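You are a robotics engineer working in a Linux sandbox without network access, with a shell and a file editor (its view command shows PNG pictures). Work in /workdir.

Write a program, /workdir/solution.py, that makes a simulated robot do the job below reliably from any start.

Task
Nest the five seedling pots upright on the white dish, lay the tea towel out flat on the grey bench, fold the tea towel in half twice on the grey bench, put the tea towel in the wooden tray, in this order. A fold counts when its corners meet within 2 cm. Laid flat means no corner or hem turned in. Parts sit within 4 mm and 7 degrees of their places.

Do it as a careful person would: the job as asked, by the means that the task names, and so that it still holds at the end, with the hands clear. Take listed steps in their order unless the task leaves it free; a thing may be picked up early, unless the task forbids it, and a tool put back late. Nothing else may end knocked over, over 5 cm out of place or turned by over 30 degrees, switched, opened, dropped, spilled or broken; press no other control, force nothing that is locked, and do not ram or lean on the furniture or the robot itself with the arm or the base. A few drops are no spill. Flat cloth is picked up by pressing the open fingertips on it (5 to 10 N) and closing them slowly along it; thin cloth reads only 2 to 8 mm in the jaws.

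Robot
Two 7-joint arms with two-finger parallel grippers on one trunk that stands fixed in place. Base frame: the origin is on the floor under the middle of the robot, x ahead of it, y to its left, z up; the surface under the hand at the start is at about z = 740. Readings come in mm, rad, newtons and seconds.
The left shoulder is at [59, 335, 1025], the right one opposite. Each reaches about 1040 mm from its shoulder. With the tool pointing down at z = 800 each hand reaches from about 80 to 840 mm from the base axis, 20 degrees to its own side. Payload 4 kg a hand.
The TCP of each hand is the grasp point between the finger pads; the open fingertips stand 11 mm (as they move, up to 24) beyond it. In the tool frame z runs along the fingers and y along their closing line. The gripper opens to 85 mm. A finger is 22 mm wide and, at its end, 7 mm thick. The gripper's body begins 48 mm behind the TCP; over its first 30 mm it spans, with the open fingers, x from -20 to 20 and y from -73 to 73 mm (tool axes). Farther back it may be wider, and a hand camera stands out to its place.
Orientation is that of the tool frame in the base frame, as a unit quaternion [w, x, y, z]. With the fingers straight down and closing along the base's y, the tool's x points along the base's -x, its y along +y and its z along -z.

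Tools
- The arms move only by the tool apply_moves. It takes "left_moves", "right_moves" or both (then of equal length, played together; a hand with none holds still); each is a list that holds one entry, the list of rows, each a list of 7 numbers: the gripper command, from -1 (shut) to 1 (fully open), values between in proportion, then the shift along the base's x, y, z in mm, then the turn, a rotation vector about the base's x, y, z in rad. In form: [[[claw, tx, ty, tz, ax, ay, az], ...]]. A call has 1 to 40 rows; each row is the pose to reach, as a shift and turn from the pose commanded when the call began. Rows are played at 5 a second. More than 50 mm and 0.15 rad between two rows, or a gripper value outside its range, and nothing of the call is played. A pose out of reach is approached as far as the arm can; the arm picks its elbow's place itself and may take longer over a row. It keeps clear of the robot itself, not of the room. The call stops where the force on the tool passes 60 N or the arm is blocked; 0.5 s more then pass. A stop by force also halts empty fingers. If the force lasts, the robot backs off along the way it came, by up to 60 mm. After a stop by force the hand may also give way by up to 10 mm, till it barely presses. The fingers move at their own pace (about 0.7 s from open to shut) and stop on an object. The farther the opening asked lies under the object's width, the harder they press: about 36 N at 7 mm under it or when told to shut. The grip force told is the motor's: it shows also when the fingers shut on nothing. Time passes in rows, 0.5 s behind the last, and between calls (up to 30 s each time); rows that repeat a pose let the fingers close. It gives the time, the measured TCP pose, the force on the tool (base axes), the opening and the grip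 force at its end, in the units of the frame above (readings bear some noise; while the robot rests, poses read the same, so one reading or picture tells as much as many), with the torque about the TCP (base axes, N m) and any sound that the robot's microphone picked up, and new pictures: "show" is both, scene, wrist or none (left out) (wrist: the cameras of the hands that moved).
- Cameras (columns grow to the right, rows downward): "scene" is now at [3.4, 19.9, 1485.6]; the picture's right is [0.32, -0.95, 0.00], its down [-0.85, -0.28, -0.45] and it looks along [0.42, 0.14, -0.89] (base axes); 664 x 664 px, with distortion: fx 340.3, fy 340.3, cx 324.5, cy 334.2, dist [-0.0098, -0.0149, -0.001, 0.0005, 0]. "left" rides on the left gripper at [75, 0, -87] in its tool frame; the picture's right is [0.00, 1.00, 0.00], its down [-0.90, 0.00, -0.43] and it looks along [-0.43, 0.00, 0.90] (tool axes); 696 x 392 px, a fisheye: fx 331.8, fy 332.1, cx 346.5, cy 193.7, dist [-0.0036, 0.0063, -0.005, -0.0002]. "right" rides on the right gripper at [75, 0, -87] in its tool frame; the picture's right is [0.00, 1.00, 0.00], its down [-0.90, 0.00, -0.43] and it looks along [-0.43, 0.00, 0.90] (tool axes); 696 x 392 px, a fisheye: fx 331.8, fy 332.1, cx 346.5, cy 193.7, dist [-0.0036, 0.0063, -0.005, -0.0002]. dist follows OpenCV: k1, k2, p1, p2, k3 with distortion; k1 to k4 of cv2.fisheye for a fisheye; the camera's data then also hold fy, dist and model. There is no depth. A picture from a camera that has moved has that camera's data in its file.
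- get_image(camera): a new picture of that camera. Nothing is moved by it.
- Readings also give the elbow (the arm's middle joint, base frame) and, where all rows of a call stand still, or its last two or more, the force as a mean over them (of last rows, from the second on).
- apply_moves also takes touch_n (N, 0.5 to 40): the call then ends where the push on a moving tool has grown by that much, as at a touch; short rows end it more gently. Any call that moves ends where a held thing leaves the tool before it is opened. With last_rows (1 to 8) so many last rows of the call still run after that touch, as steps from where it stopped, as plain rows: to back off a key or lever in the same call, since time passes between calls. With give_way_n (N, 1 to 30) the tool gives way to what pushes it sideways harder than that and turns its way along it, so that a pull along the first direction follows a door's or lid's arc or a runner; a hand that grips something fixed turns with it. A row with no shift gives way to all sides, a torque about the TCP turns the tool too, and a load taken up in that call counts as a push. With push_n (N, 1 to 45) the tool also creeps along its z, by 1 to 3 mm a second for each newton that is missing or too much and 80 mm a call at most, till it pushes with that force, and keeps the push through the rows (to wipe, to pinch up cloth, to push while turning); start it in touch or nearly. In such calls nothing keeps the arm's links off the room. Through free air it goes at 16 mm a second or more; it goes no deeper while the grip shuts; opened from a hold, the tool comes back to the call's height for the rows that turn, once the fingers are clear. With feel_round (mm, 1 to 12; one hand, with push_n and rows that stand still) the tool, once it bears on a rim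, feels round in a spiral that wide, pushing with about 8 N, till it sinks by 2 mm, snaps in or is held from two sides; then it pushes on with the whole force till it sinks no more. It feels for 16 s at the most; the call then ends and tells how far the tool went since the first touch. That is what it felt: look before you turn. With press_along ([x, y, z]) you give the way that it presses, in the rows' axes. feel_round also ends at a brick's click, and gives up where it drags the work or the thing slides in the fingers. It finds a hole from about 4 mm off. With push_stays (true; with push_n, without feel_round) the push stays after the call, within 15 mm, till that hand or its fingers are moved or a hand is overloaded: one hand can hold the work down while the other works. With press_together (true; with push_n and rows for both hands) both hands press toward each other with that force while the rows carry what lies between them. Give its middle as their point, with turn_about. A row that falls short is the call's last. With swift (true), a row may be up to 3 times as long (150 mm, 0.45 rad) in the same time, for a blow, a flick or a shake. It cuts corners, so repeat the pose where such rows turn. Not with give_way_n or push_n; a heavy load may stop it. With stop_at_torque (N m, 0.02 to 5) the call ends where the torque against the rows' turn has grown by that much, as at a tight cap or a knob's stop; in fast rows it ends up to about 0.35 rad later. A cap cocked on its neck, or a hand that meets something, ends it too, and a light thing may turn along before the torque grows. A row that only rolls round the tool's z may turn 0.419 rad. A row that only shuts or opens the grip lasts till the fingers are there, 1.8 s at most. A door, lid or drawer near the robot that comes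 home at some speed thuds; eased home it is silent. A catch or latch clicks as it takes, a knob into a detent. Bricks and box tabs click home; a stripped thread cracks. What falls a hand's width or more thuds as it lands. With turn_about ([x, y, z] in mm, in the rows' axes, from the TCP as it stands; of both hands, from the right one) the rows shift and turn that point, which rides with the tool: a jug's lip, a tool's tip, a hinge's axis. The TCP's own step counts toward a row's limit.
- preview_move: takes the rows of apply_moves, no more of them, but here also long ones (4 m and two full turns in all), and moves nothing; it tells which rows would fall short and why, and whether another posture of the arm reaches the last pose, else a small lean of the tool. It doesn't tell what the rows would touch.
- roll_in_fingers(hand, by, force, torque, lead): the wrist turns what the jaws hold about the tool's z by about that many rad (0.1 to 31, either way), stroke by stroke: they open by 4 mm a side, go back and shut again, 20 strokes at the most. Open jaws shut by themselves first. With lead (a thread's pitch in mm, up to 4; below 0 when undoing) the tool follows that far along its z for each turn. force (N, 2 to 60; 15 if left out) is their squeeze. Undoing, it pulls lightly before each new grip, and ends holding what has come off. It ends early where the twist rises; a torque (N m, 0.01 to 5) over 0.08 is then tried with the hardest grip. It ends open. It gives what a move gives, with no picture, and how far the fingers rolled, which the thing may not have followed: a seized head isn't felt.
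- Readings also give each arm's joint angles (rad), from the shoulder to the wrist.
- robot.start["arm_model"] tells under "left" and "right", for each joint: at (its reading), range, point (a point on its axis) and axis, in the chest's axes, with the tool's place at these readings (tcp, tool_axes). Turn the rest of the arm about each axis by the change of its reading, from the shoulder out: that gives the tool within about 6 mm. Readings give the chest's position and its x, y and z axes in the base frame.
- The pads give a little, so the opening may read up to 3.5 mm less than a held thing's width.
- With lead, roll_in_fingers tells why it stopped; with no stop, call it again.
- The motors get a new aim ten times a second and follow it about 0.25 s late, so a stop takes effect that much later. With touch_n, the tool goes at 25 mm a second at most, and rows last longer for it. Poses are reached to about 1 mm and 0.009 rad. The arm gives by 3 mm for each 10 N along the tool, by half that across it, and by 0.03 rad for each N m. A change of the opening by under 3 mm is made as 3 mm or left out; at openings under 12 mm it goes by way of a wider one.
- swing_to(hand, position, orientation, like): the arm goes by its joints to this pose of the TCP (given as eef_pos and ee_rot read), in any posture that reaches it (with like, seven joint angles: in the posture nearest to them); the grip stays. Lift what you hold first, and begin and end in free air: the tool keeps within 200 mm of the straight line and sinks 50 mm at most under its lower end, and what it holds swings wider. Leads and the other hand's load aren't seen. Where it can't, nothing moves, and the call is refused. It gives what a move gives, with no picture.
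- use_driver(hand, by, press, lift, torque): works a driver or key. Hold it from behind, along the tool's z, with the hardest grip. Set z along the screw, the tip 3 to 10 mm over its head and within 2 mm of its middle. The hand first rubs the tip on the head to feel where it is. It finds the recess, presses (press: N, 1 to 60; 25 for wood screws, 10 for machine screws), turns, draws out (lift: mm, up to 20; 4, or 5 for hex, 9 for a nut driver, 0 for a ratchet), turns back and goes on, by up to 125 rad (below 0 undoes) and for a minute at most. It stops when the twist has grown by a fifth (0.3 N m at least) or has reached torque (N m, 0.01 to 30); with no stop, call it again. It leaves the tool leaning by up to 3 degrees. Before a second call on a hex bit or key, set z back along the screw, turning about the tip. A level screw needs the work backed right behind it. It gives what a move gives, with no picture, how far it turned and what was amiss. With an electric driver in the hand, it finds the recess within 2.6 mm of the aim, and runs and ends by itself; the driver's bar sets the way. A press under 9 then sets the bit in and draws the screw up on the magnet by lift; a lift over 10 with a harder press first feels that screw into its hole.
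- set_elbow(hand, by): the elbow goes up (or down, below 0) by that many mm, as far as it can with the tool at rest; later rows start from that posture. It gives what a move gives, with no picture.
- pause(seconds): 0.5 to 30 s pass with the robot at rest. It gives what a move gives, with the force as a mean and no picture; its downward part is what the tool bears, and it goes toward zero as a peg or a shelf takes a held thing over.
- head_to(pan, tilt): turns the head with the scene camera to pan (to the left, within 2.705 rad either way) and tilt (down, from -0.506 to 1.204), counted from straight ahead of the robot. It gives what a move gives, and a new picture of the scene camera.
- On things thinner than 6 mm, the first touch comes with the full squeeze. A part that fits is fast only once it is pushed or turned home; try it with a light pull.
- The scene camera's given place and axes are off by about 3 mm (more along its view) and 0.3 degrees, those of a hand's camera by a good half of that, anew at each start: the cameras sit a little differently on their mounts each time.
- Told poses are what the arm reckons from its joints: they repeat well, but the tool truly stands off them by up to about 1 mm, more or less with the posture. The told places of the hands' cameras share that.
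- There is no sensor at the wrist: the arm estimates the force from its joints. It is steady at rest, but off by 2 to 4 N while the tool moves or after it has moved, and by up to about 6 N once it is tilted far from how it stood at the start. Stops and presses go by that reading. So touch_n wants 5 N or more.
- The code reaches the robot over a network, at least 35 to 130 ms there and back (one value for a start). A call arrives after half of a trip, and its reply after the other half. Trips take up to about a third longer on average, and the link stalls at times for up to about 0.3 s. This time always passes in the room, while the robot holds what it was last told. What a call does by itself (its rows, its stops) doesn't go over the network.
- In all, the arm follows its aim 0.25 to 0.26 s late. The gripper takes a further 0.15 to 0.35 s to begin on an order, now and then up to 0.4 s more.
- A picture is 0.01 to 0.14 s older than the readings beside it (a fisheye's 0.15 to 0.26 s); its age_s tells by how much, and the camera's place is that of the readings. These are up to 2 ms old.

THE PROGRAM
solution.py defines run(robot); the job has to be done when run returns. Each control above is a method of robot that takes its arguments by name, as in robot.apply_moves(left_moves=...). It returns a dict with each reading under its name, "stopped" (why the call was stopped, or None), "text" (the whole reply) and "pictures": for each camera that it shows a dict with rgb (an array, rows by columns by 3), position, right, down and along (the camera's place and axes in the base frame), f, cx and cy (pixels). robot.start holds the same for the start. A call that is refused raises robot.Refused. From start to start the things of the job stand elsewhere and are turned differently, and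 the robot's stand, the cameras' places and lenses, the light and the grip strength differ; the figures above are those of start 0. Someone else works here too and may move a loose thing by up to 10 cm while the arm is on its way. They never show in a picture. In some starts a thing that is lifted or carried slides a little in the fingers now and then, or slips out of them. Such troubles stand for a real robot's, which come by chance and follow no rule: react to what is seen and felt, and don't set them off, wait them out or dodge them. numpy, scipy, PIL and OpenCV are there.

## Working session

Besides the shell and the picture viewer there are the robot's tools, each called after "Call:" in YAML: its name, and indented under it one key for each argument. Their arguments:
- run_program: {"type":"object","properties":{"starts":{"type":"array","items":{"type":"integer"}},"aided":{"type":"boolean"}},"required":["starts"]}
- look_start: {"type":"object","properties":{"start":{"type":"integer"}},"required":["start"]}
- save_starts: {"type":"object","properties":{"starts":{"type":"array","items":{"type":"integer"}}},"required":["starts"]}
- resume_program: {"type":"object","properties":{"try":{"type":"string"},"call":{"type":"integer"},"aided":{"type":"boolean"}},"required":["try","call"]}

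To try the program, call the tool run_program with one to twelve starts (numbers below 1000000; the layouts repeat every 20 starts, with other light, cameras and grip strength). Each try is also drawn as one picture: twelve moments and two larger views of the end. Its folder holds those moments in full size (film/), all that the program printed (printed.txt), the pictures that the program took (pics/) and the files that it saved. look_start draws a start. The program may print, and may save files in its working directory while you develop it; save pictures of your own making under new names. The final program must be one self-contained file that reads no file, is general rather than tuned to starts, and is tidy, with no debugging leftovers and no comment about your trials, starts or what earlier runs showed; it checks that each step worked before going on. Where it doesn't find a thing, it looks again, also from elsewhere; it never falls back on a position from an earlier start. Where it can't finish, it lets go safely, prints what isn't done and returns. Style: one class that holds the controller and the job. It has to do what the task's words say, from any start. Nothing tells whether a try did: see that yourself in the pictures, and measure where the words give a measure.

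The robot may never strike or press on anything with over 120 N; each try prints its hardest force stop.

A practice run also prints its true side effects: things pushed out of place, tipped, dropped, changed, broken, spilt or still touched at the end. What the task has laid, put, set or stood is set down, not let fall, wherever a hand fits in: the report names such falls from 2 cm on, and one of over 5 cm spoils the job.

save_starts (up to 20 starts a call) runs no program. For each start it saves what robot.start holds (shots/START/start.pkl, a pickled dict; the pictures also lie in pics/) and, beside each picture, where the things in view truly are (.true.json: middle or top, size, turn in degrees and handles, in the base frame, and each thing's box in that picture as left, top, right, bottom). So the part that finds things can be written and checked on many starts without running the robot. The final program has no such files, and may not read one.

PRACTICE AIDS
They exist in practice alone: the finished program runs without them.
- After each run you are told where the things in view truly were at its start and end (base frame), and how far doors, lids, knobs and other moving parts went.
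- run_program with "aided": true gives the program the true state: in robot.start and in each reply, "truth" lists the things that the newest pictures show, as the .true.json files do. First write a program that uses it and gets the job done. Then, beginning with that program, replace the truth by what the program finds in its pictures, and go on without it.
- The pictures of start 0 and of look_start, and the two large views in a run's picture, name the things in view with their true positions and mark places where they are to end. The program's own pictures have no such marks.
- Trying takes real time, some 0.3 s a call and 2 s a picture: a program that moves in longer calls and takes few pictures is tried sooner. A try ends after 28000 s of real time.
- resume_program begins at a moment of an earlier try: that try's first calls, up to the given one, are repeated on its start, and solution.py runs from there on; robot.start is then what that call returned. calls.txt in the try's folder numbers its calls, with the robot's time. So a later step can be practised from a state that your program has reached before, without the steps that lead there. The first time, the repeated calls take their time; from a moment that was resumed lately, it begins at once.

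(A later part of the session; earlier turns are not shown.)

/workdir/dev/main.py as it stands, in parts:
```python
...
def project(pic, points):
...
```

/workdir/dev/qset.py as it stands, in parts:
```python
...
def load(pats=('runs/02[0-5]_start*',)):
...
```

```bash
cd /workdir; diff dev/main_v9.py dev/main.py | head -220; cat dev/sheet.py | head -40
```

```text
36d35
< SLACK = 60.0
306c305
<         out = bool(sample(pic, "blue", tip).mean() > 0.5)
---
>         out = bool(sample(pic, "blue", tip).mean() > 0.18)
703,705c702,704
<         yaw = INWARD[hand] / 2
<         self.travel({hand: [self.over(hand, at, 950, yaw, 60), self.over(hand, at, 830, yaw)]})
<         self.go(hand, pose(z=BENCH - 8), step=5, touch_n=5)
---
>         *above, low = (self.over(hand, at, z, INWARD[hand] / 2, 60) for z in (950, 830, BENCH - 8))
>         self.travel({hand: above})
>         self.go(hand, low, step=5, touch_n=5)
753a753
>                 self.go(holder, pose(z=min(self.height(holder) + 110, 1615)), step=5, touch_n=5)
755,757c755,757
<                 dip = [self.over(holder, FOOT, top, -turn * SIDE[holder]) for turn in (above, 1.2) if above != 1.2 and top < 1450]
<                 self.carry({holder: [*dip, self.aloft(holder, top + 20)], taker: [pose()]})
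<                 return np.hypot(abs(at - FOOT), top - z) + SLACK
---
>                 dip = [self.over(holder, FOOT, top - 15, -turn * SIDE[holder]) for turn in (above, 1.2) if above != 1.2 and top < 1450]
>                 self.carry({holder: [*dip, self.aloft(holder, top - 15)], taker: [pose()]})
>                 return np.hypot(abs(self.place(taker) - FOOT), top - self.height(taker))
779c779
<             if turn and length > 558 - 12 * turn or turn == 4:
---
>             if turn and length > 558 - 12 * turn:
780a781,782
>             if turn > 1 and length < 420:
>                 break
782a785
>         raise Trouble("the towel does not hang open")
807,810c810,829
<         peak = self.lay_diagonal(length, hand)
<         self.travel({hand: [self.reaching(hand, peak - 3 - 18j, 950, 1.5 * np.pi - PEAK, 0)]}, hold=1)
<         corner, axis, *_ = find_corner(self.look(hand), peak, -1, -PEAK + np.arange(-6, 7) * 0.08, 100, 16, 0.9)
<         self.pinch({hand: (corner + axis * (TAIL - 26j), np.angle(-axis) + np.pi / 2, 0)}, 2 * TAIL + 5)
---
>         for attempt in range(3):
>             peak = self.lay_diagonal(self.retake(hand) if attempt else length, hand)
>             self.travel({hand: [self.reaching(hand, peak - 3 - 18j, 950, 1.5 * np.pi - PEAK, 0)]}, hold=1)
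>             with suppress(Trouble):
>                 corner = find_corner(self.look(hand), peak, -1, -PEAK + np.arange(-6, 7) * 0.08, 100, 16, 0.9)
>                 if corner.out:
>                     spot = corner.at + corner.axis * (TAIL - 26j)
>                     self.pinch({hand: (spot, np.angle(-corner.axis) + np.pi / 2, 0)}, 2 * TAIL + 5)
>                     if self.holds(hand):
>                         return
>         raise Trouble("no corner of the towel sticks out")
> 
>     def retake(self, hand):
>         """Lets one hand go, lifts the towel by the other and takes its lowest corner again."""
>         self.withdraw(hand)
>         self.lift(OTHER[hand])
>         length = self.take_lowest(OTHER[hand])
>         if length < 480:
>             raise Trouble("the towel does not hang open")
>         return length
873c892
<         self.slide(starts, self.edge + 30 + LENGTH - 18 + y)
---
>         self.slide(starts, self.edge + 24 + LENGTH - 18 + y)
877c896
<         views = self.view_sides(self.edge + 22 + LENGTH / 2, 960)
---
>         views = self.view_sides(self.edge + 18 + LENGTH / 2, 960)
883,885c902
<         self.withdraw("right")
<         self.lift("left")
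<         self.take_peak("right", self.take_lowest("left"))
---
>         self.take_peak("right", self.retake("right"))
954c971
<         """Lifts the open hands off the cloth and takes the right one out of the left one's way."""
---
>         """Lifts the open hands off the cloth and takes them apart; the right one stays near."""
958,960c975,977
<         self.travel({"right": [pose(self.place("right") - 180j + 20)]})
< 
<     SCOOP = 0.07
---
>         self.travel({"right": [pose(self.place("right") - 180j + 20)], "left": [pose(z=930)]})
>         self.travel({"left": [pose(self.place("left") + 200j + 30)]})
>         self.park("left")
979,984c996,1000
<     def survey_quarter(self, hand, middle, axis, white, z):
<         """Checks the twice folded towel; gives its middle, its long axis and its width."""
<         side = 1j * axis * SIDE[hand]
<         self.travel({hand: [self.rise(hand, 900), self.over(hand, middle + 30 * axis - 5 * side, 950, np.angle(-side), 85, -0.25 * side)]},
<                     hold=1)
<         pic = self.look(hand)
---
>     def survey_quarter(self, middle, axis, white, z):
>         """Checks the twice folded towel; gives the middle of its crease and its long axis."""
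>         view = self.over("right", middle + axis * (30 + 5j), 950, np.angle(1j * axis), 85, 0.25j * axis)
>         self.travel({"right": [self.rise("right", 900), view]}, hold=1)
>         pic = self.look("right")
1004c1020
<         self.press(self.enter_line({hand: at + axis * (half * SIDE[hand] - 0.5j * gap) for hand in HANDS}, axis, gap, self.SCOOP), gap, push, 2)
---
>         self.press(self.enter_line({hand: at + axis * (half * SIDE[hand] - 0.5j * gap) for hand in HANDS}, axis, gap, 0.07), gap, push, 2)
1012,1013d1027
<         self.travel({"left": [pose(self.place("left") + 250j + 30, 930)]})
<         self.park("left")
1046c1060
<         folded = self.survey_quarter("left", *folded, white, BENCH + 11)
---
>         folded = self.survey_quarter(*folded, white, BENCH + 11)
1050c1064
<         self.survey_quarter("right", *self.tray[:2], white, BENCH + 17)
---
>         self.survey_quarter(*self.tray[:2], white, BENCH + 17)
import sys, glob, cv2, numpy as np, os
# sheet.py out cols scale files...
out, cols, scale = sys.argv[1], int(sys.argv[2]), float(sys.argv[3])
ims = []
for f in sys.argv[4:]:
    if f.endswith('.pkl'):
        import pickle
        im = pickle.load(open(f, 'rb'))['pic']['rgb'][:, :, ::-1].copy()
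    else:
        im = cv2.imread(f)
    im = cv2.resize(im, None, fx=scale, fy=scale, interpolation=cv2.INTER_AREA if scale < 1 else cv2.INTER_CUBIC)
    cv2.putText(im, os.path.basename(f)[:-4], (4, 14), 0, 0.5, (0, 0, 255), 1)
    ims.append(im)
rows = []
for i in range(0, len(ims), cols):
    r = ims[i:i + cols]
    h = max(a.shape[0] for a in r)
    rows.append(np.hstack([np.pad(a, ((0, h - a.shape[0]), (0, 0), (0, 0))) for a in r]))
w = max(r.shape[1] for r in rows)
cv2.imwrite(out, np.vstack([np.pad(r, ((0, 0), (0, w - r.shape[1]), (0, 0))) for r in rows]))
```

```bash
cd /workdir; for s in 121 122; do awk '/^SHUT2/{p=1} p{print} /^RES2 /{if(p) exit}' runs/026_start$s/log.txt | cut -c1-330; done
```

```text
SHUT2 80 4.4 4.1 moved (5.0-42.0j, 5.0-41.0j, 1.0+34.0j, 1.0+36.0j)
365s/916 fold_again_988 | l 465.9+269.4j z897.8 F[3.5,-0.9,2.2] gap 4.4 gf 37 J[0.8,1.0,0.4,1.3,0.4,1.7,-0.7] | r 276.6+226.5j z895.9 F[2.0,-1.9,2.2] gap 4.1 gf 37 J[0.1,1.0,-1.2,2.1,-0.4,-0.2,0.0] 
369s/935 fold_again_990 | l 514.9+50.5j z757.1 F[1.7,0.3,1.7] gap 4.4 gf 37 J[0.8,1.2,0.2,0.8,0.0,1.6,-0.9] | r 326.6+9.1j z757.7 F[2.4,-2.4,1.7] gap 4.1 gf 37 J[0.1,0.8,-0.7,2.3,-0.4,-0.1,0.0] 
370s/939 fold_again_991 | l 515.2+49.8j z756.5 F[3.1,0.3,2.4] gap 30.3 gf 0 J[0.8,1.2,0.2,0.8,0.0,1.6,-0.9] | r 326.9+9.4j z757.2 F[1.5,-2.8,1.6] gap 29.9 gf 0 J[0.1,0.8,-0.7,2.3,-0.4,-0.1,0.0] 
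372s/943 fold_again_992 | l 524.6+5.9j z757.0 F[1.9,-1.1,0.8] gap 30.3 gf 0 J[0.8,1.3,0.2,0.5,0.0,1.8,-0.9] | r 335.8-35.6j z757.6 F[1.8,-1.6,1.2] gap 29.9 gf 0 J[-0.1,0.8,-0.7,2.3,-0.3,-0.0,0.1] 
373s/945 leave_line_973 | l 524.5+1.1j z879.9 F[1.0,-0.7,1.3] gap 30.3 gf 0 J[0.8,1.0,0.2,0.7,0.0,1.7,-0.9] | r 336.1-40.2j z880.0 F[-0.5,-1.2,0.7] gap 29.9 gf 0 J[-0.2,0.4,-0.8,2.2,-0.4,0.4,0.1] 
375s/946 leave_line_975 | r 355.6-220.2j z879.8 F[0.0,-0.7,1.2] gap 29.9 gf 0 J[-0.8,0.4,-0.8,2.2,-0.3,0.7,0.5] | l 525.1+1.5j z930.2 F[2.3,-0.9,0.7] gap 30.3 gf 0 J[0.8,1.0,0.2,0.6,0.1,1.8,-0.9] 
377s/947 leave_line_976 | l 554.6+200.7j z929.8 F[1.2,-1.3,1.4] gap 30.3 gf 0 J[0.6,0.7,0.3,1.2,0.1,1.5,-0.6] 
380s/950 park_491 | l 450.0+560.6j z1000.3 F[-0.1,-1.2,0.7] gap 85.3 gf 0 J[-0.8,0.4,-0.3,1.5,0.1,1.3,1.6] 
== survey_quarter RES2
384s/952 survey_quarter_999 | r 438.4+89.1j z949.7 F[0.5,-0.9,1.1] gap 85.3 gf 0 J[0.2,0.7,-0.9,1.3,0.4,1.1,0.7] 
    s050_survey_quarter_1000_right [[488, 172, 745], [491, 159, 746], [520, 179, 741], [516, 184, 747]] open 0.26
      find_stripes -> (450.5+152.6j, <-155.9, 0.62)
CHECK False the towel's top layer is out of shape quality 0.62 end 450.5+152.6j
CHECK False the corners of the second fold do not meet quality 0.62 end 450.5+152.6j left (44.5, 25.5) right (-40.5, -7.50)
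RES2 spread 35.4 (-0.0+13.0j, 30.0+19.0j, 33.0+13.0j) z [746 745 747 741] top moved 0.0+0.0j
SHUT2 80 4.5 4.5 moved (2.0-40.0j, 2.0-40.0j, 1.0+36.0j, 0.0+38.0j)
382s/913 fold_again_988 | l 457.4+287.6j z898.3 F[-1.4,-1.9,-0.3] gap 3.5 gf 38 J[0.9,1.0,0.6,1.4,0.3,1.6,-0.6] | r 269.1+245.8j z896.2 F[2.0,-0.4,3.0] gap 3.5 gf 38 J[0.2,0.9,-1.0,2.0,0.1,-0.2,-0.6] 
387s/932 fold_again_990 | l 505.0+66.4j z756.8 F[-2.1,-0.2,0.1] gap 3.5 gf 38 J[0.8,1.2,0.4,0.9,-0.1,1.5,-0.8] | r 316.5+26.9j z756.5 F[1.6,2.3,2.3] gap 3.5 gf 38 J[0.2,0.8,-0.6,2.3,0.1,-0.1,-0.5] 
388s/937 fold_again_991 | l 504.9+66.5j z757.1 F[-0.1,-0.2,-0.4] gap 30.5 gf 0 J[0.8,1.2,0.4,1.0,-0.1,1.5,-0.8] | r 316.5+26.9j z756.4 F[0.9,1.1,2.1] gap 29.5 gf 0 J[0.2,0.8,-0.6,2.3,0.1,-0.1,-0.5] 
390s/941 fold_again_992 | l 514.3+22.4j z757.0 F[-1.4,-0.4,-0.1] gap 30.5 gf 0 J[0.8,1.3,0.4,0.7,-0.1,1.7,-0.8] | r 325.9-17.6j z756.5 F[1.5,1.2,2.2] gap 29.5 gf 0 J[0.0,0.8,-0.7,2.3,0.2,-0.1,-0.4] 
392s/943 leave_line_973 | l 514.9+17.5j z880.2 F[-1.7,-1.0,-0.4] gap 30.5 gf 0 J[0.9,1.0,0.4,0.8,-0.1,1.7,-0.8] | r 325.3-22.7j z880.8 F[1.0,0.5,1.6] gap 29.5 gf 0 J[-0.3,0.5,-1.0,2.2,0.0,0.4,-0.4] 
393s/944 leave_line_975 | r 345.7-202.6j z880.4 F[1.5,1.7,2.5] gap 29.5 gf 0 J[-1.0,0.6,-1.3,2.2,0.2,0.6,-0.1] | l 514.6+17.1j z930.7 F[-1.2,-1.3,-0.2] gap 30.5 gf 0 J[0.9,1.0,0.4,0.7,-0.1,1.9,-0.8] 
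396s/945 leave_line_976 | l 544.9+216.4j z929.4 F[-1.0,-0.5,-0.1] gap 30.5 gf 0 J[0.7,0.8,0.5,1.2,0.0,1.5,-0.5] 
399s/947 park_491 | l 449.7+560.4j z1000.1 F[-0.5,0.4,-0.1] gap 85.2 gf 0 J[-0.4,0.4,0.2,1.5,-0.1,1.3,1.8] 
== survey_quarter RES2
403s/950 survey_quarter_999 | r 429.5+106.9j z949.3 F[0.1,0.1,0.6] gap 84.8 gf 0 J[0.2,0.9,-1.2,1.3,0.7,1.2,0.5] 
    s048_survey_quarter_1000_right [[437, 208, 745], [462, 186, 745], [509, 198, 741], [505, 201, 747]] open 0.27
      find_stripes -> (481.7+180.4j, <-152.1, 0.41)
CHECK False the towel's top layer is out of shape quality 0.41 end 481.7+180.4j
CHECK False the corners of the second fold do not meet quality 0.41 end 481.7+180.4j left (45.5, 45.5) right (-45.0, -18.5)
RES2 spread 72.7 (-20.0+27.0j, 45.0+6.0j, 48.0+2.0j) z [745 745 747 741] top moved 0.0+0.0j
```

```bash
cd /workdir; ls runs/026_start12{0,1,2}/*survey_quarter* runs/026_start13{2,7}/*survey_quarter*; python dev/sheet.py /tmp/a.png 2 1.0 $(ls runs/026_start120/*survey_quarter*.pkl | head -1) $(ls runs/026_start121/*survey_quarter*.pkl | head -1) $(ls runs/026_start122/*survey_quarter*.pkl | head -1) $(ls runs/026_start137/*survey_quarter*.pkl | head -1) $(ls runs/026_start137/*survey_quarter*.pkl | tail -1) $(ls runs/026_start132/*survey_quarter*.pkl | head -1)
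```

```text
runs/026_start120/s069_survey_quarter_1000_right.pkl
runs/026_start121/s050_survey_quarter_1000_right.pkl
runs/026_start121/s053_survey_quarter_1000_right.pkl
runs/026_start122/s048_survey_quarter_1000_right.pkl
runs/026_start132/s043_survey_quarter_1000_right.pkl
runs/026_start132/s046_survey_quarter_1000_right.pkl
runs/026_start132/s048_survey_quarter_1000_right.pkl
runs/026_start132/s101_survey_quarter_1000_right.pkl
runs/026_start137/s038_survey_quarter_1000_right.pkl
runs/026_start137/s041_survey_quarter_1000_right.pkl
runs/026_start137/s082_survey_quarter_1000_right.pkl
```

View /tmp/a.png

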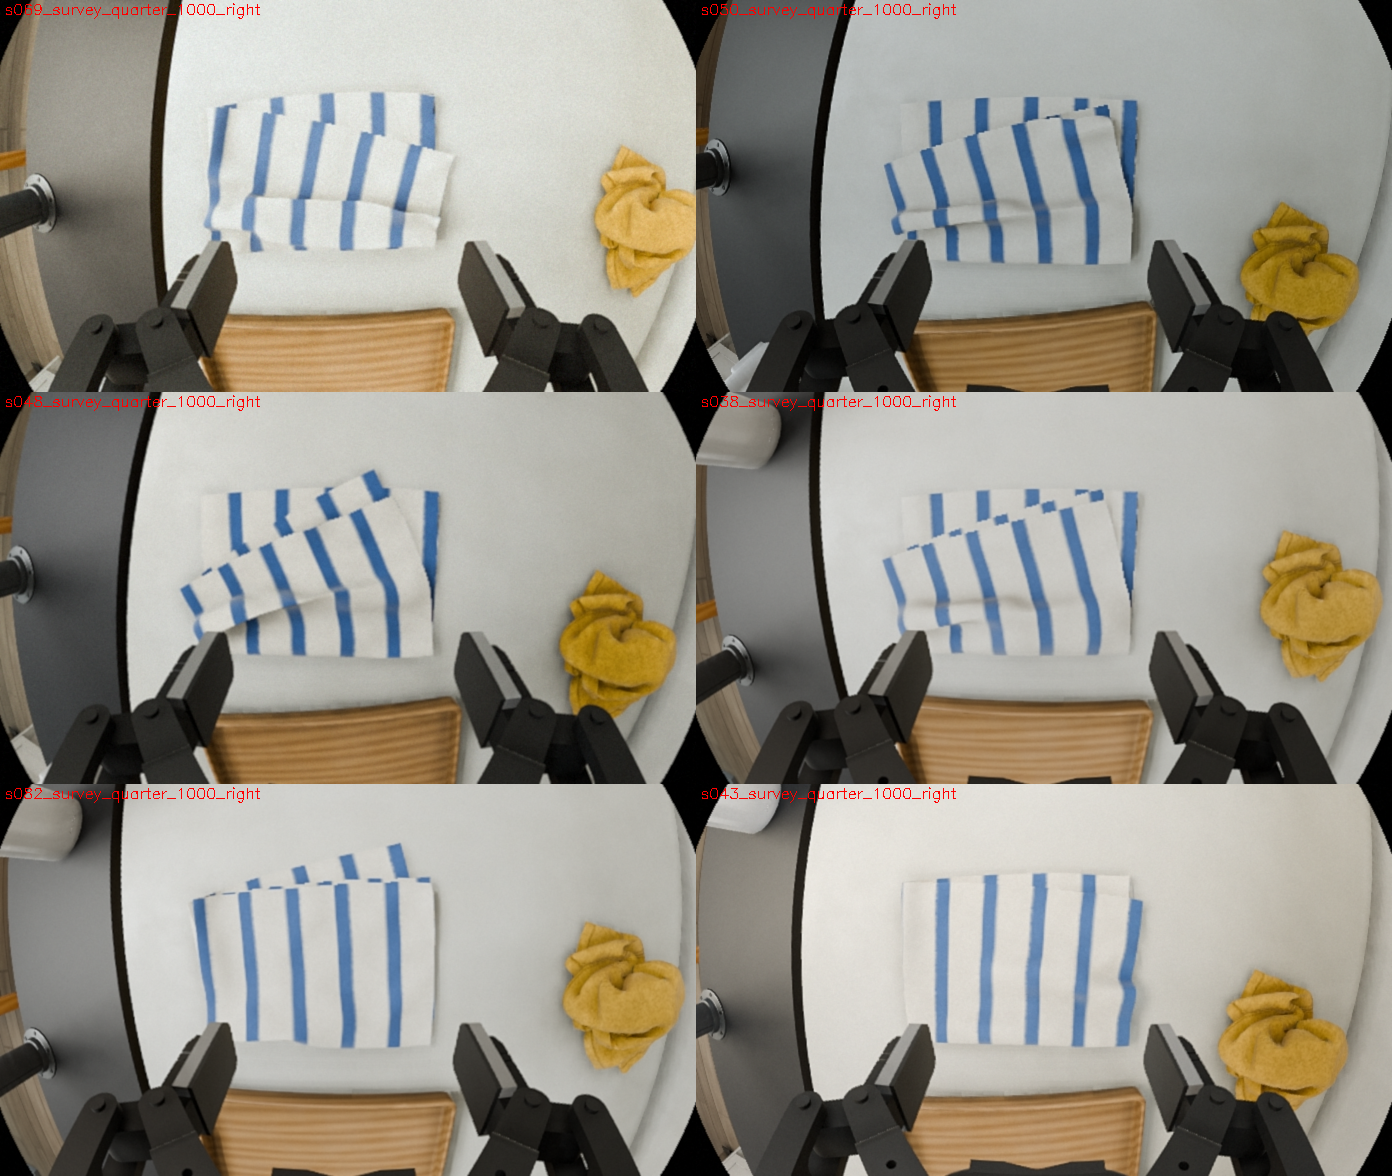

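```bash
cd /workdir; for r in 021 022 023 024 025; do echo "## $r"; for d in runs/${r}_*; do grep -E "^(RES2|SHUT2)" $d/log.txt | cut -c1-130 | paste - - | awk -v d=${d#*start} '{print d, $0}' | sed -E 's/moved \([^)]*\)//; s/ z \[.*//' ; done; done
```

```text
## 021
43 RES2 35 1.0 spread 139.4 (0.0+0.0j, -112.0+83.0j, -60.0-32.0j, -11.0+0.0j)
44 RES2 35 1.0 spread 129.8 (0.0+0.0j, -91.0+68.0j, -110.0-53.0j, 12.0-11.0j)
49 RES2 35 1.0 spread 15.1 (0.0+0.0j, -6.0+6.0j, -3.0+4.0j, -4.0-9.0j)
50 RES2 35 1.0 spread 36.2 (0.0+0.0j, -3.0-2.0j, 0.0+8.0j, -15.0-25.0j)
52 RES2 15 1.0 spread 13.0 (0.0+0.0j, -8.0+7.0j, -4.0+4.0j, -8.0-6.0j)
53 RES2 35 1.0 spread 31.6 (0.0+0.0j, -30.0-10.0j, -12.0+3.0j, -7.0-9.0j)
## 022
60 SHUT2 80 4.3 3.6 	RES2 80 11 spread 17.9 (0.0+0.0j, -4.0+5.0j, 0.0+3.0j, 4.0-11.0j)
62 SHUT2 80 4.9 4.3 	RES2 80 11 spread 13.6 (0.0+0.0j, -6.0+11.0j, -4.0+6.0j, -2.0-2.0j)
62 SHUT2 68 5.1 3.5 	RES2 68 19 spread 15.6 (0.0+0.0j, -11.0+9.0j, -2.0+5.0j, 0.0-2.0j)
63 SHUT2 80 4.0 4.5 	RES2 80 19 spread 29.8 (0.0+0.0j, 19.0+23.0j, 16.0+20.0j, 20.0+16.0j)
64 SHUT2 68 6.1 4.5 	RES2 68 11 spread 25.6 (0.0+0.0j, -3.0+6.0j, -8.0+17.0j, 1.0-7.0j)
68 SHUT2 80 4.8 6.0 	RES2 80 11 spread 18.4 (0.0+0.0j, -9.0+16.0j, -3.0+15.0j, -3.0+11.0j)
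69 SHUT2 80 6.9 3.3 	RES2 80 11 spread 34.7 (0.0+0.0j, -9.0+8.0j, -34.0+3.0j, -34.0-7.0j)
71 SHUT2 68 9.2 10.0 	RES2 68 19 spread 40.3 (0.0+0.0j, -7.0+23.0j, -16.0+22.0j, 0.0-15.0j)
72 SHUT2 68 6.1 4.5 	RES2 68 11 spread 39.4 (0.0+0.0j, -3.0+9.0j, -23.0+32.0j, -3.0-1.0j)
75 SHUT2 80 6.0 4.4 	RES2 80 11 spread 18.0 (0.0+0.0j, -15.0+10.0j, -4.0+8.0j, -3.0-1.0j)
75 SHUT2 68 4.4 13.5 	RES2 68 19 spread 22.5 (0.0+0.0j, -9.0+4.0j, 11.0+2.0j, 10.0-8.0j)
79 SHUT2 68 10.8 3.7 	RES2 68 19 spread 13.5 (0.0+0.0j, -9.0+10.0j, -6.0+9.0j, -6.0+9.0j)
## 023
80 SHUT2 85 5.2 6.0 	RES2 85 -0.1 spread 21.0 (0.0+0.0j, -7.0+19.8j, -7.1+18.8j, -3.6+13.5j)
80 SHUT2 80 4.0 6.4 	RES2 80 -0.55 spread 31.4 (0.0+0.0j, -1.7+31.4j, 10.5+14.0j, 20.1+10.0j)
81 SHUT2 80 6.7 4.5 	RES2 80 -0.55 spread 9.49 (0.0+0.0j, 4.9+8.1j, 6.6+6.7j, 6.1-0.3j)
82 SHUT2 80 4.5 4.5 	RES2 80 -0.55 spread 12.1 (0.0+0.0j, -2.5+2.6j, -4.9+6.1j, -2.2-5.7j)
83 SHUT2 85 4.5 6.8 	RES2 85 -0.1 spread 21.2 (0.0+0.0j, -3.8+13.4j, 8.8+18.4j, 11.7+17.7j)
83 SHUT2 80 4.8 6.8 	RES2 80 -0.55 spread 13.9 (0.0+0.0j, -2.2-0.5j, -11.6+7.1j, -13.4-3.8j)
84 SHUT2 80 3.5 6.6 	RES2 80 -0.55 spread 48.8 (0.0+0.0j, -23.5+42.4j, -4.0+7.2j, -2.6-1.7j)
88 SHUT2 85 4.4 7.2 	RES2 85 -0.1 spread 60.9 (0.0+0.0j, -20.4+28.9j, 32.1+9.7j, 35.2+4.1j)
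90 SHUT2 80 4.8 5.1 	RES2 80 -0.55 spread 18.2 (0.0+0.0j, 0.0+0.0j, 0.3+8.0j, 2.6-10.1j)
94 SHUT2 85 6.4 5.3 	RES2 85 -0.1 spread 19.0 (0.0+0.0j, -5.4+18.2j, -3.3+14.7j, -1.2+11.1j)
97 SHUT2 80 4.7 6.1 	RES2 80 -0.1 spread 30.9 (0.0+0.0j, -6.1+4.8j, -15.5+20.6j, -1.8-7.0j)
97 SHUT2 85 5.0 3.2 	RES2 85 -0.55 spread 35.0 (0.0+0.0j, -8.5+18.8j, 13.8+6.4j, 22.0+1.6j)
## 024
## 025
100 SHUT2 80 4.0 4.5 	RES2 0.02 spread 22.8 (0.0+0.0j, -0.5+15.1j, -6.8+21.8j, -2.3+16.3j)
100 SHUT2 80 4.5 4.8 	RES2 -0.04 spread 16.1 (0.0+0.0j, -0.3+16.1j, -2.2+8.3j, 0.4+4.0j)
101 SHUT2 80 3.9 5.1 	RES2 0.02 spread 19.7 (0.0+0.0j, -1.8-3.7j, -3.5+12.0j, 0.5-7.3j)
102 SHUT2 80 7.2 3.6 	RES2 0.02 spread 28.0 (0.0+0.0j, -3.5+2.8j, -13.6+23.2j, -2.6-2.5j)
102 SHUT2 80 11.2 3.6 	RES2 -0.04 spread 44.0 (0.0+0.0j, -27.7+34.3j, -24.7+28.6j, -27.5-9.6j)
103 SHUT2 80 4.4 5.2 	RES2 -0.04 spread 12.2 (0.0+0.0j, -4.3+11.4j, -1.2+7.5j, -2.4+2.7j)
104 SHUT2 80 5.6 5.2 	RES2 0.02 spread 16.8 (0.0+0.0j, 0.9+16.7j, 0.9+12.6j, 3.1+8.0j)
104 SHUT2 80 4.5 3.5 	RES2 -0.04 spread 27.5 (0.0+0.0j, -5.8+6.8j, -24.0+9.5j, -27.4+2.5j)
109 SHUT2 80 4.3 4.1 	RES2 -0.04 spread 15.6 (0.0+0.0j, -3.1+7.6j, -11.6+10.5j, -13.0-0.8j)
112 SHUT2 80 7.6 3.6 	RES2 -0.04 spread 55.9 (0.0+0.0j, -14.9+9.9j, -33.7+44.5j, -23.9+26.2j)
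113 SHUT2 80 4.7 8.2 	RES2 -0.04 spread 9.90 (0.0+0.0j, -1.5+8.4j, 0.7+3.9j, 4.1+0.2j)
117 SHUT2 80 6.4 5.9 	RES2 0.02 spread 20.6 (0.0+0.0j, 1.1-5.0j, -6.0-0.2j, -0.4-20.0j)
```

```bash
cd /workdir; ls dev; grep -n "survey_quarter\|leave_line\|fold_again" dev/x13.py; ls runs/025_start100; sed -n '/def fold_again/,/return end/p' dev/main_v9.py; awk '/^SHUT2/{p=1} p{print} /^RES2 /{if(p) exit}' runs/025_start10[0-3]/log.txt | cut -c1-330
```

```text
base.py
both.py
build.py
col.py
corner_sheet.py
crop.py
dry.py
e1.py
e2.py
e3.py
e4.py
e5.py
e6.py
e7.py
e8.py
edges.py
flat_sheet.py
folds.py
fset.py
geo.py
hang.py
joints.py
lanes.py
main.py
main_v1.py
main_v2.py
main_v3.py
main_v4.py
main_v5.py
main_v6.py
main_v7.py
main_v8.py
main_v9.py
meas.py
ortho.py
peak_sheet.py
pset.py
qfeat.py
qset.py
quarter_sheet.py
qview.py
seq.sh
sheet.py
short.py
space.py
t_blue.py
t_blue2.py
t_blue3.py
t_cls.py
t_cls2.py
t_cls3.py
t_cls4.py
t_d.py
t_diff.py
t_dish.py
t_grad.py
t_half.py
t_held.py
t_hem.py
t_ik.py
t_len.py
t_peak.py
t_peak2.py
t_pots.py
t_pull.py
t_self.py
t_set.py
t_tip.py
t_tip2.py
t_white.py
wrap.py
x1.py
x10.py
x11.py
x12.py
x13.py
x14.py
x2.py
x3.py
x4.py
x5.py
x6.py
x7.py
x8.py
x9.py
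82:    def survey_quarter(self, hand, middle, axis, white, z):
83:        log("== survey_quarter", hand)
84:        out = Job.survey_quarter(self, hand, middle, axis, white, z)
calls.txt
film
film.png
log.txt
pics
printed.txt
s001_locate_dish_529_scene.pkl
s002_locate_dish_532_left.pkl
s003_locate_dish_542_left.pkl
s004_locate_dish_542_left.pkl
s005_locate_tray_501_scene.pkl
s006_grab_heap_701_scene.pkl
s007_find_tip_724_right.pkl
s008_find_tip_729_right.pkl
s009_find_tip_729_right.pkl
s010_find_tip_729_right.pkl
s011_find_tip_729_right.pkl
s012_find_tip_729_right.pkl
s013_find_tip_729_right.pkl
s014_find_tip_729_right.pkl
s015_find_tip_729_right.pkl
s016_find_tip_729_right.pkl
s017_find_tip_729_right.pkl
s018_find_tip_729_right.pkl
s019_find_tip_724_left.pkl
s020_find_tip_729_left.pkl
s021_find_tip_729_left.pkl
s022_find_tip_729_left.pkl
s023_take_peak_809_left.pkl
s024_find_tip_724_right.pkl
s025_find_tip_729_right.pkl
s026_find_tip_729_right.pkl
s027_find_tip_729_right.pkl
s028_find_tip_729_right.pkl
s029_take_peak_809_right.pkl
s030_view_sides_854_left.pkl
s031_view_sides_854_right.pkl
s032_view_sides_854_left.pkl
s033_view_sides_854_right.pkl
s034_fold_once_907_scene.pkl
s035_fold_once_908_scene.pkl
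s036_fold_once_909_scene.pkl
s037_fold_once_911_scene.pkl
s038_survey_half_926_left.pkl
s039_survey_half_926_right.pkl
s040_fold_again_966_left.pkl
s041_fold_again_971_scene.pkl
s042_fold_again_973_scene.pkl
s043_survey_quarter_984_left.pkl
s044_closeup_1210_left.pkl
s045_locate_tray_501_scene.pkl
s046_stow_1009_scene.pkl
s047_stow_1009_scene.pkl
s048_stow_1009_scene.pkl
s049_stow_1009_scene.pkl
s050_survey_quarter_984_right.pkl
s051_closeup_1210_right.pkl
s052_locate_tray_501_scene.pkl
s053_grab_heap_701_scene.pkl
s054_find_tip_724_right.pkl
s055_find_tip_729_right.pkl
s056_find_tip_729_right.pkl
s057_find_tip_729_right.pkl
s058_find_tip_729_right.pkl
s059_find_tip_729_right.pkl
s060_find_tip_729_right.pkl
s061_find_tip_729_right.pkl
s062_find_tip_724_left.pkl
s063_find_tip_729_left.pkl
s064_find_tip_729_left.pkl
s065_find_tip_729_left.pkl
s066_take_peak_809_left.pkl
s067_find_tip_724_right.pkl
s068_find_tip_729_right.pkl
s069_find_tip_729_right.pkl
s070_find_tip_729_right.pkl
s071_find_tip_729_right.pkl
s072_take_peak_809_right.pkl
s073_view_sides_854_left.pkl
s074_view_sides_854_right.pkl
s075_view_sides_854_left.pkl
s076_view_sides_854_right.pkl
s077_fold_once_907_scene.pkl
s078_fold_once_908_scene.pkl
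s079_fold_once_909_scene.pkl
s080_fold_once_911_scene.pkl
s081_survey_half_926_left.pkl
s082_survey_half_926_right.pkl
s083_fold_again_966_left.pkl
s084_fold_again_971_scene.pkl
s085_fold_again_973_scene.pkl
s086_survey_quarter_984_left.pkl
s087_closeup_1210_left.pkl
s088_locate_tray_501_scene.pkl
s089_stow_1009_scene.pkl
s090_stow_1009_scene.pkl
s091_stow_1009_scene.pkl
s092_stow_1009_scene.pkl
s093_survey_quarter_984_right.pkl
s094_closeup_1210_right.pkl
s095_run_1287_scene.pkl
solution.py
    def fold_again(self, places):
        """Lifts the doubled towel by its middle line and lays it down beside the tray; gives its middle and axis."""
        middle, span = (places["left"] + places["right"]) / 2, places["left"] - places["right"]
        axis, half = unit(span), abs(span) / 2
        self.pinch(self.enter_line(places, axis, 80), 80, layers=2)
        lift = [self.in_line(middle + 1j * y, half, z, axis, lean) for y, z, lean in ((0, 790, 0), (10, 860, 0.45), (20, 915, 0.8))]
        centre, along, _, width = self.tray
        axis = heading(0.65 * np.angle(along))
        end = centre + 1j * along * (width / 2 + 12) + 90j * axis
        self.carry_pairs([*lift, self.in_line(end + 225j * axis, half, 902, axis, 1.0)], step=20, hold=4)
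        way = [(205, 880, 1.0), (140, 865, 1.0), (85, 842, 0.85), (20, 775, 0.55), (0, 757, 0.5)]
        self.carry_pairs([self.in_line(end + 1j * axis * y, half, z, axis, lean) for y, z, lean in way], step=16)
        self.move({hand: [pose(gap=30)] for hand in HANDS})
        self.travel({hand: [pose(self.place(hand) - 45j * axis)] for hand in HANDS}, step=12)
        self.leave_line(-5j)
        return end + 50j * axis, axis
SHUT2 80 4.0 4.5 moved (2.0-39.0j, 0.0-34.0j, 0.0+32.0j, -1.0+34.0j)
299s/842 fold_again_971 | l 427.8+261.9j z897.2 F[-2.9,-3.3,0.1] gap 3.5 gf 28 J[0.9,0.9,0.4,1.5,0.4,1.6,-0.8] | r 238.3+238.6j z895.7 F[2.9,1.5,0.2] gap 4.0 gf 28 J[0.3,1.0,-1.2,2.2,-0.4,-0.6,-0.2] 
    s041_fold_again_971_scene [[460, 277, 768], [460, 293, 788], [461, 255, 757], [455, 269, 757]] open 0.08
HANG [[460, 293, 788], [460, 277, 768], [455, 269, 757], [461, 255, 757]]
303s/866 fold_again_973 | l 453.3+36.9j z757.1 F[-4.3,-1.8,3.1] gap 3.5 gf 28 J[0.9,1.1,0.2,1.1,0.0,1.4,-0.9] | r 262.1+17.7j z756.8 F[3.6,1.8,0.6] gap 4.0 gf 27 J[0.2,0.8,-0.8,2.4,-0.5,-0.4,-0.1] 
    s042_fold_again_973_scene [[476, 166, 746], [478, 150, 753], [474, 167, 742], [470, 172, 745]] open 0.23
HANG [[478, 150, 753], [476, 166, 746], [470, 172, 745], [474, 167, 742]]
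305s/873 fold_again_974 | l 454.2+36.7j z757.0 F[-2.0,-2.6,1.3] gap 29.5 gf 0 J[0.9,1.1,0.2,1.1,0.0,1.4,-0.8] | r 261.3+17.7j z757.1 F[0.0,0.5,2.3] gap 30.5 gf 0 J[0.2,0.8,-0.8,2.4,-0.5,-0.4,-0.1] 
306s/879 fold_again_975 | l 457.9-8.1j z756.5 F[-0.4,-1.4,0.6] gap 29.5 gf 0 J[0.9,1.2,0.2,0.9,0.0,1.6,-0.9] | r 264.9-27.5j z756.9 F[-1.9,2.0,-0.2] gap 30.0 gf 0 J[0.0,0.9,-0.8,2.5,-0.4,-0.4,-0.0] 
308s/881 leave_line_956 | l 459.4-12.7j z880.5 F[-0.5,-1.6,-0.3] gap 29.5 gf 0 J[0.9,1.0,0.2,0.8,0.0,1.8,-0.8] | r 265.4-32.8j z879.2 F[-0.8,0.8,-2.4] gap 30.0 gf 0 J[-0.2,0.3,-1.0,2.4,-0.5,0.2,-0.1] 
310s/882 leave_line_958 | r 285.6-212.6j z880.0 F[-0.7,4.5,-0.4] gap 30.0 gf 0 J[-1.2,0.3,-1.1,2.4,-0.4,0.6,0.5] 
== survey_quarter left
314s/886 survey_quarter_982 | l 383.4+74.8j z949.6 F[-0.5,-2.6,-2.0] gap 85.2 gf 0 J[0.3,0.2,-0.3,1.9,-0.2,0.9,1.0] 
    s043_survey_quarter_984_left [[478, 166, 746], [480, 151, 753], [476, 167, 743], [471, 172, 745]] open 0.26
      find_stripes -> (437.7+157.1j, <-176.1, 0.89)
CHECK True the towel's top layer is out of shape quality 0.89 end 437.7+157.1j
CHECK True the corners of the second fold do not meet quality 0.89 end 437.7+157.1j left (1.50, 11.5) right (-0.50, -2.50)
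316s/889 survey_quarter_1256 | l 450.2+192.7j z820.4 F[0.1,-0.9,-1.1] gap 85.2 gf 0 J[-0.0,0.5,-0.2,2.0,-0.2,0.6,1.5] 
    s044_closeup_1210_left [[478, 166, 746], [480, 151, 753], [476, 167, 743], [471, 172, 745]] open 0.26
317s/891 survey_quarter_1258 | l 450.7+192.8j z900.4 F[-0.5,-1.9,-1.4] gap 85.2 gf 0 J[-0.0,0.4,-0.2,1.9,-0.2,0.8,1.4] 
RES2 0.02 spread 22.8 (0.0+0.0j, -0.5+15.1j, -6.8+21.8j, -2.3+16.3j) z [753. 746. 745. 743.] corner 134.2+61.0j crease 7.8-90.1j <-1.2
```

```bash
cd /workdir; for d in runs/022_start63 runs/023_start8{0,3,4,8} runs/023_start97; do echo "# $d"; grep -E "fold_again_.*_scene|survey_quarter_.*left |^RES2|^HANG" $d/log.txt | cut -c1-150; done
```

```text
# runs/022_start63
    s065_fold_again_959_scene [[534, 280, 776], [517, 297, 796], [536, 263, 771], [530, 267, 773]] open 0.08
HANG [[517, 297, 796], [534, 280, 776], [530, 267, 773], [536, 263, 771]]
    s066_fold_again_961_scene [[533, 391, 767], [516, 406, 788], [535, 371, 760], [530, 377, 763]] open 0.09
HANG [[516, 406, 788], [533, 391, 767], [530, 377, 763], [535, 371, 760]]
    s067_fold_again_963_scene [[537, 278, 748], [518, 255, 761], [538, 271, 741], [534, 276, 742]] open 0.23
HANG [[518, 255, 761], [537, 278, 748], [534, 276, 742], [538, 271, 741]]
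    s068_survey_quarter_1244_left [[537, 279, 747], [518, 256, 761], [538, 272, 741], [534, 276, 742]] open 0.26
    s069_survey_quarter_974_left [[537, 279, 747], [518, 256, 761], [538, 272, 741], [534, 276, 742]] open 0.26
RES2 80 19 spread 29.8 (0.0+0.0j, 19.0+23.0j, 16.0+20.0j, 20.0+16.0j) z [761. 747. 742. 741.] corner 108.0+61.0j crease 2.4-88.0j <-0.8
# runs/023_start80
    s049_fold_again_961_scene [[457, 281, 759], [459, 300, 781], [467, 262, 757], [460, 273, 757]] open 0.09
HANG [[459, 300, 781], [457, 281, 759], [460, 273, 757], [467, 262, 757]]
    s050_fold_again_963_scene [[478, 170, 746], [486, 151, 747], [482, 164, 742], [478, 169, 744]] open 0.23
HANG [[486, 151, 747], [478, 170, 746], [478, 169, 744], [482, 164, 742]]
    s051_survey_quarter_1241_left [[478, 170, 746], [487, 151, 748], [482, 164, 743], [478, 169, 745]] open 0.26
    s052_survey_quarter_974_left [[478, 170, 746], [487, 151, 748], [482, 164, 743], [478, 169, 745]] open 0.26
RES2 85 -0.1 spread 21.0 (0.0+0.0j, -7.0+19.8j, -7.1+18.8j, -3.6+13.5j) z [748. 746. 745. 743.] corner 135.6+62.5j crease 5.3-90.2j <-2.9
HANG [[458, 91, 748], [447, 106, 746], [449, 105, 745], [454, 102, 742]]
HANG [[487, -69, 778], [481, -68, 786], [484, -67, 783], [489, -64, 780]]
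HANG [[494, -95, 754], [485, -81, 752], [489, -81, 751], [494, -82, 749]]
    s099_fold_again_961_scene [[469, 254, 760], [454, 256, 764], [444, 273, 749], [444, 282, 783]] open 0.1
HANG [[444, 282, 783], [444, 273, 749], [454, 256, 764], [469, 254, 760]]
    s100_fold_again_963_scene [[481, 163, 741], [471, 166, 741], [457, 182, 748], [462, 151, 756]] open 0.24
HANG [[462, 151, 756], [457, 182, 748], [471, 166, 741], [481, 163, 741]]
    s101_survey_quarter_1241_left [[481, 163, 741], [471, 166, 741], [457, 182, 748], [462, 151, 756]] open 0.27
    s102_survey_quarter_974_left [[481, 163, 741], [471, 166, 741], [457, 182, 748], [462, 151, 756]] open 0.27
RES2 80 -0.55 spread 31.4 (0.0+0.0j, -1.7+31.4j, 10.5+14.0j, 20.1+10.0j) z [756. 748. 741. 741.] corner 110.7+65.3j crease -0.7-90.3j <-4.5
HANG [[454, 81, 757], [443, 109, 748], [467, 88, 743], [477, 92, 741]]
HANG [[482, -74, 785], [467, -43, 786], [494, -65, 772], [505, -55, 777]]
HANG [[485, -99, 766], [472, -69, 755], [498, -100, 749], [508, -84, 747]]
# runs/023_start83
    s055_fold_again_961_scene [[449, 267, 767], [453, 268, 785], [471, 251, 757], [459, 275, 763]] open 0.09
HANG [[453, 268, 785], [449, 267, 767], [459, 275, 763], [471, 251, 757]]
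    s056_fold_again_963_scene [[481, 155, 747], [488, 143, 748], [495, 163, 741], [492, 163, 750]] open 0.23
HANG [[488, 143, 748], [481, 155, 747], [492, 163, 750], [495, 163, 741]]
    s057_survey_quarter_1241_left [[481, 155, 747], [488, 143, 747], [495, 163, 741], [492, 163, 750]] open 0.27
    s058_survey_quarter_974_left [[481, 155, 747], [488, 143, 747], [495, 163, 741], [492, 163, 750]] open 0.27
RES2 85 -0.1 spread 21.2 (0.0+0.0j, -3.8+13.4j, 8.8+18.4j, 11.7+17.7j) z [747. 747. 750. 741.] corner 117.1+59.8j crease 5.1-93.1j <-0.1
HANG [[473, 70, 747], [463, 84, 746], [480, 99, 753], [484, 101, 741]]
HANG [[534, -70, 759], [529, -67, 770], [548, -61, 781], [554, -53, 777]]
HANG [[548, -104, 754], [539, -91, 753], [553, -74, 760], [562, -70, 747]]
    s108_fold_again_961_scene [[450, 261, 753], [454, 236, 758], [461, 288, 773], [459, 269, 769]] open 0.09
HANG [[461, 288, 773], [459, 269, 769], [450, 261, 753], [454, 236, 758]]
    s109_fold_again_963_scene [[472, 169, 743], [472, 158, 741], [489, 167, 744], [485, 165, 742]] open 0.23
HANG [[489, 167, 744], [485, 165, 742], [472, 169, 743], [472, 158, 741]]
    s110_survey_quarter_1241_left [[471, 169, 743], [472, 158, 741], [484, 165, 752], [482, 164, 750]] open 0.26
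    s111_survey_quarter_974_left [[471, 169, 743], [472, 158, 741], [484, 165, 752], [482, 164, 750]] open 0.26
RES2 80 -0.55 spread 13.9 (0.0+0.0j, -2.2-0.5j, -11.6+7.1j, -13.4-3.8j) z [752. 750. 743. 741.] corner 119.0+82.0j crease 5.0-93.1j <1.2
HANG [[491, 91, 748], [488, 90, 745], [477, 103, 743], [480, 94, 741]]
HANG [[553, -56, 778], [552, -57, 769], [547, -58, 783], [547, -55, 779]]
HANG [[564, -81, 754], [563, -84, 752], [550, -69, 751], [553, -70, 747]]
# runs/023_start84
    s077_fold_again_961_scene [[661, 167, 760], [657, 183, 757], [642, 234, 741], [665, 207, 774]] open 0.1
HANG [[665, 207, 774], [642, 234, 741], [657, 183, 757], [661, 167, 760]]
    s078_fold_again_963_scene [[634, 80, 741], [635, 89, 746], [624, 128, 745], [637, 81, 747]] open 0.26
HANG [[637, 81, 747], [624, 128, 745], [635, 89, 746], [634, 80, 741]]
    s079_survey_quarter_1241_left [[634, 80, 741], [635, 89, 746], [625, 128, 745], [637, 81, 747]] open 0.28
    s080_survey_quarter_974_left [[634, 80, 741], [635, 89, 746], [625, 128, 745], [637, 81, 747]] open 0.28
RES2 80 -0.55 spread 48.8 (0.0+0.0j, -23.5+42.4j, -4.0+7.2j, -2.6-1.7j) z [747. 745. 746. 741.] corner 127.4+77.5j crease 3.2-86.6j <-1.8
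HANG [[617, -12, 748], [609, 39, 745], [621, 2, 746], [621, -7, 741]]
HANG [[561, -164, 779], [551, -119, 782], [567, -162, 783], [572, -163, 774]]
HANG [[550, -187, 755], [536, -155, 774], [558, -175, 754], [560, -183, 747]]
# runs/023_start88
    s068_fold_again_961_scene [[459, 415, 755], [454, 431, 757], [396, 441, 747], [418, 437, 778]] open 0.09
HANG [[418, 437, 778], [396, 441, 747], [454, 431, 757], [459, 415, 755]]
    s069_fold_again_963_scene [[476, 328, 741], [472, 333, 748], [417, 343, 744], [442, 318, 746]] open 0.23
HANG [[442, 318, 746], [417, 343, 744], [472, 333, 748], [476, 328, 741]]
    s070_survey_quarter_1241_left [[476, 328, 741], [472, 333, 748], [417, 343, 744], [442, 318, 746]] open 0.26
    s071_survey_quarter_974_left [[476, 328, 741], [472, 333, 748], [417, 343, 744], [442, 318, 746]] open 0.26
RES2 85 -0.1 spread 60.9 (0.0+0.0j, -20.4+28.9j, 32.1+9.7j, 35.2+4.1j) z [746. 744. 748. 741.] corner 94.2+73.7j crease 3.2-89.2j <-7.2
# runs/023_start97
    s042_fold_again_961_scene [[555, 333, 773], [547, 319, 764], [536, 298, 741], [550, 286, 761]] open 0.09
HANG [[555, 333, 773], [547, 319, 764], [536, 298, 741], [550, 286, 761]]
    s043_fold_again_963_scene [[553, 210, 752], [547, 216, 745], [538, 232, 741], [551, 204, 743]] open 0.24
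HANG [[553, 210, 752], [547, 216, 745], [538, 232, 741], [551, 204, 743]]
    s044_survey_quarter_1241_left [[553, 211, 752], [547, 216, 745], [538, 232, 741], [551, 204, 743]] open 0.26
    s045_survey_quarter_974_left [[553, 211, 752], [547, 216, 745], [538, 232, 741], [551, 204, 743]] open 0.26
RES2 80 -0.1 spread 30.9 (0.0+0.0j, -6.1+4.8j, -15.5+20.6j, -1.8-7.0j) z [752. 745. 741. 743.] corner 130.3+84.6j crease 6.5-89.0j <0.9
HANG [[553, 122, 749], [547, 123, 744], [539, 147, 741], [549, 124, 743]]
HANG [[556, -40, 773], [550, -39, 772], [545, -17, 782], [550, -32, 775]]
HANG [[550, -68, 758], [546, -70, 753], [540, -46, 748], [546, -61, 748]]
    s100_fold_again_961_scene [[552, 295, 759], [543, 303, 759], [522, 322, 753], [531, 330, 776]] open 0.09
HANG [[531, 330, 776], [522, 322, 753], [543, 303, 759], [552, 295, 759]]
    s101_fold_again_963_scene [[549, 205, 746], [541, 210, 750], [519, 223, 746], [527, 204, 749]] open 0.24
HANG [[527, 204, 749], [519, 223, 746], [541, 210, 750], [549, 205, 746]]
    s102_survey_quarter_1241_left [[549, 205, 746], [541, 210, 751], [519, 223, 746], [527, 204, 749]] open 0.27
    s103_survey_quarter_974_left [[549, 205, 746], [541, 210, 751], [519, 223, 746], [527, 204, 749]] open 0.27
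RES2 85 -0.55 spread 35.0 (0.0+0.0j, -8.5+18.8j, 13.8+6.4j, 22.0+1.6j) z [749. 746. 751. 746.] corner 104.6+77.2j crease 1.9-98.8j <-1.7
HANG [[525, 125, 750], [515, 147, 746], [534, 140, 750], [542, 136, 746]]
HANG [[524, -33, 781], [515, -21, 791], [534, -22, 783], [540, -17, 776]]
HANG [[527, -61, 756], [514, -37, 752], [531, -41, 756], [537, -41, 752]]
```

```bash
cd /workdir; ls runs/023_start88/*fold_again* runs/023_start97/*fold_again*; cat dev/crop.py; python - <<'E'
import pickle,cv2,numpy as np,glob,sys
sys.path.insert(0,'dev')
from main import project
fs=sorted(glob.glob('runs/023_start88/*fold_again*.pkl'))+sorted(glob.glob('runs/023_start88/*survey_quarter_974*.pkl'))[:1]+sorted(glob.glob('runs/023_start97/*fold_again*.pkl'))[-3:]+sorted(glob.glob('runs/023_start97/*survey_quarter_974_left*.pkl'))[-1:]
ims=[]
for f in fs:
    d=pickle.load(open(f,'rb')); pic=d['pic']; im=pic['rgb'][:,:,::-1]
    t=[t for t in d['truth'] if t['name']=='tea towel'][0]
    if 'scene' in f:
        u,v=project(pic,np.array(t['centre'],float)); u,v=int(u),int(v)
        im=cv2.resize(im[max(v-90,0):v+90,max(u-100,0):u+100],(500,450),interpolation=cv2.INTER_CUBIC)
    else: im=cv2.resize(im[:, 130:566],(500,450))
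    ims.append(im)
print(fs)
cv2.imwrite('/tmp/a.png',np.vstack([np.hstack(ims[:4]),np.hstack(ims[4:8])]))
E
```

```text
runs/023_start88/s067_fold_again_956_left.pkl
runs/023_start88/s068_fold_again_961_scene.pkl
runs/023_start88/s069_fold_again_963_scene.pkl
runs/023_start97/s041_fold_again_956_left.pkl
runs/023_start97/s042_fold_again_961_scene.pkl
runs/023_start97/s043_fold_again_963_scene.pkl
runs/023_start97/s099_fold_again_956_left.pkl
runs/023_start97/s100_fold_again_961_scene.pkl
runs/023_start97/s101_fold_again_963_scene.pkl
"""crop.py out cols half_mm scale file:corner ... : raw crops round a true corner"""
import sys,pickle,glob; sys.path.insert(0,'dev')
import numpy as np, cv2
from main import *
out,cols,half,size=sys.argv[1],int(sys.argv[2]),float(sys.argv[3]),int(sys.argv[4])
ims=[]
for a in sys.argv[5:]:
    f,k=a.split(':'); f=glob.glob(f+'*')[0]
    d=pickle.load(open(f,'rb')); pic=d['pic']
    t=[t for t in d['truth'] if t['name']=='tea towel'][0]
    c=np.array(t['own_corners'][int(k)],float)
    u,v=project(pic,c); r=half*pic['f']/np.linalg.norm(c-pic['position'])
    M=np.array([[size/2/r,0,size/2-u*size/2/r],[0,size/2/r,size/2-v*size/2/r]])
    im=cv2.warpAffine(pic['rgb'][:,:,::-1].copy(),M,(size,size),flags=cv2.INTER_CUBIC)
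    cv2.circle(im,(size//2,size//2),2,(0,0,255),-1)
    cv2.putText(im,f.split('start')[1][:8]+f' z{c[2]:.0f}',(4,14),0,0.5,(0,120,0),2); ims.append(im)
while len(ims)%cols: ims.append(ims[0]*0)
cv2.imwrite(out,np.vstack([np.hstack(ims[i:i+cols]) for i in range(0,len(ims),cols)]))
['runs/023_start88/s067_fold_again_956_left.pkl', 'runs/023_start88/s068_fold_again_961_scene.pkl', 'runs/023_start88/s069_fold_again_963_scene.pkl', 'runs/023_start88/s071_survey_quarter_974_left.pkl', 'runs/023_start97/s099_fold_again_956_left.pkl', 'runs/023_start97/s100_fold_again_961_scene.pkl', 'runs/023_start97/s101_fold_again_963_scene.pkl', 'runs/023_start97/s103_survey_quarter_974_left.pkl']
```

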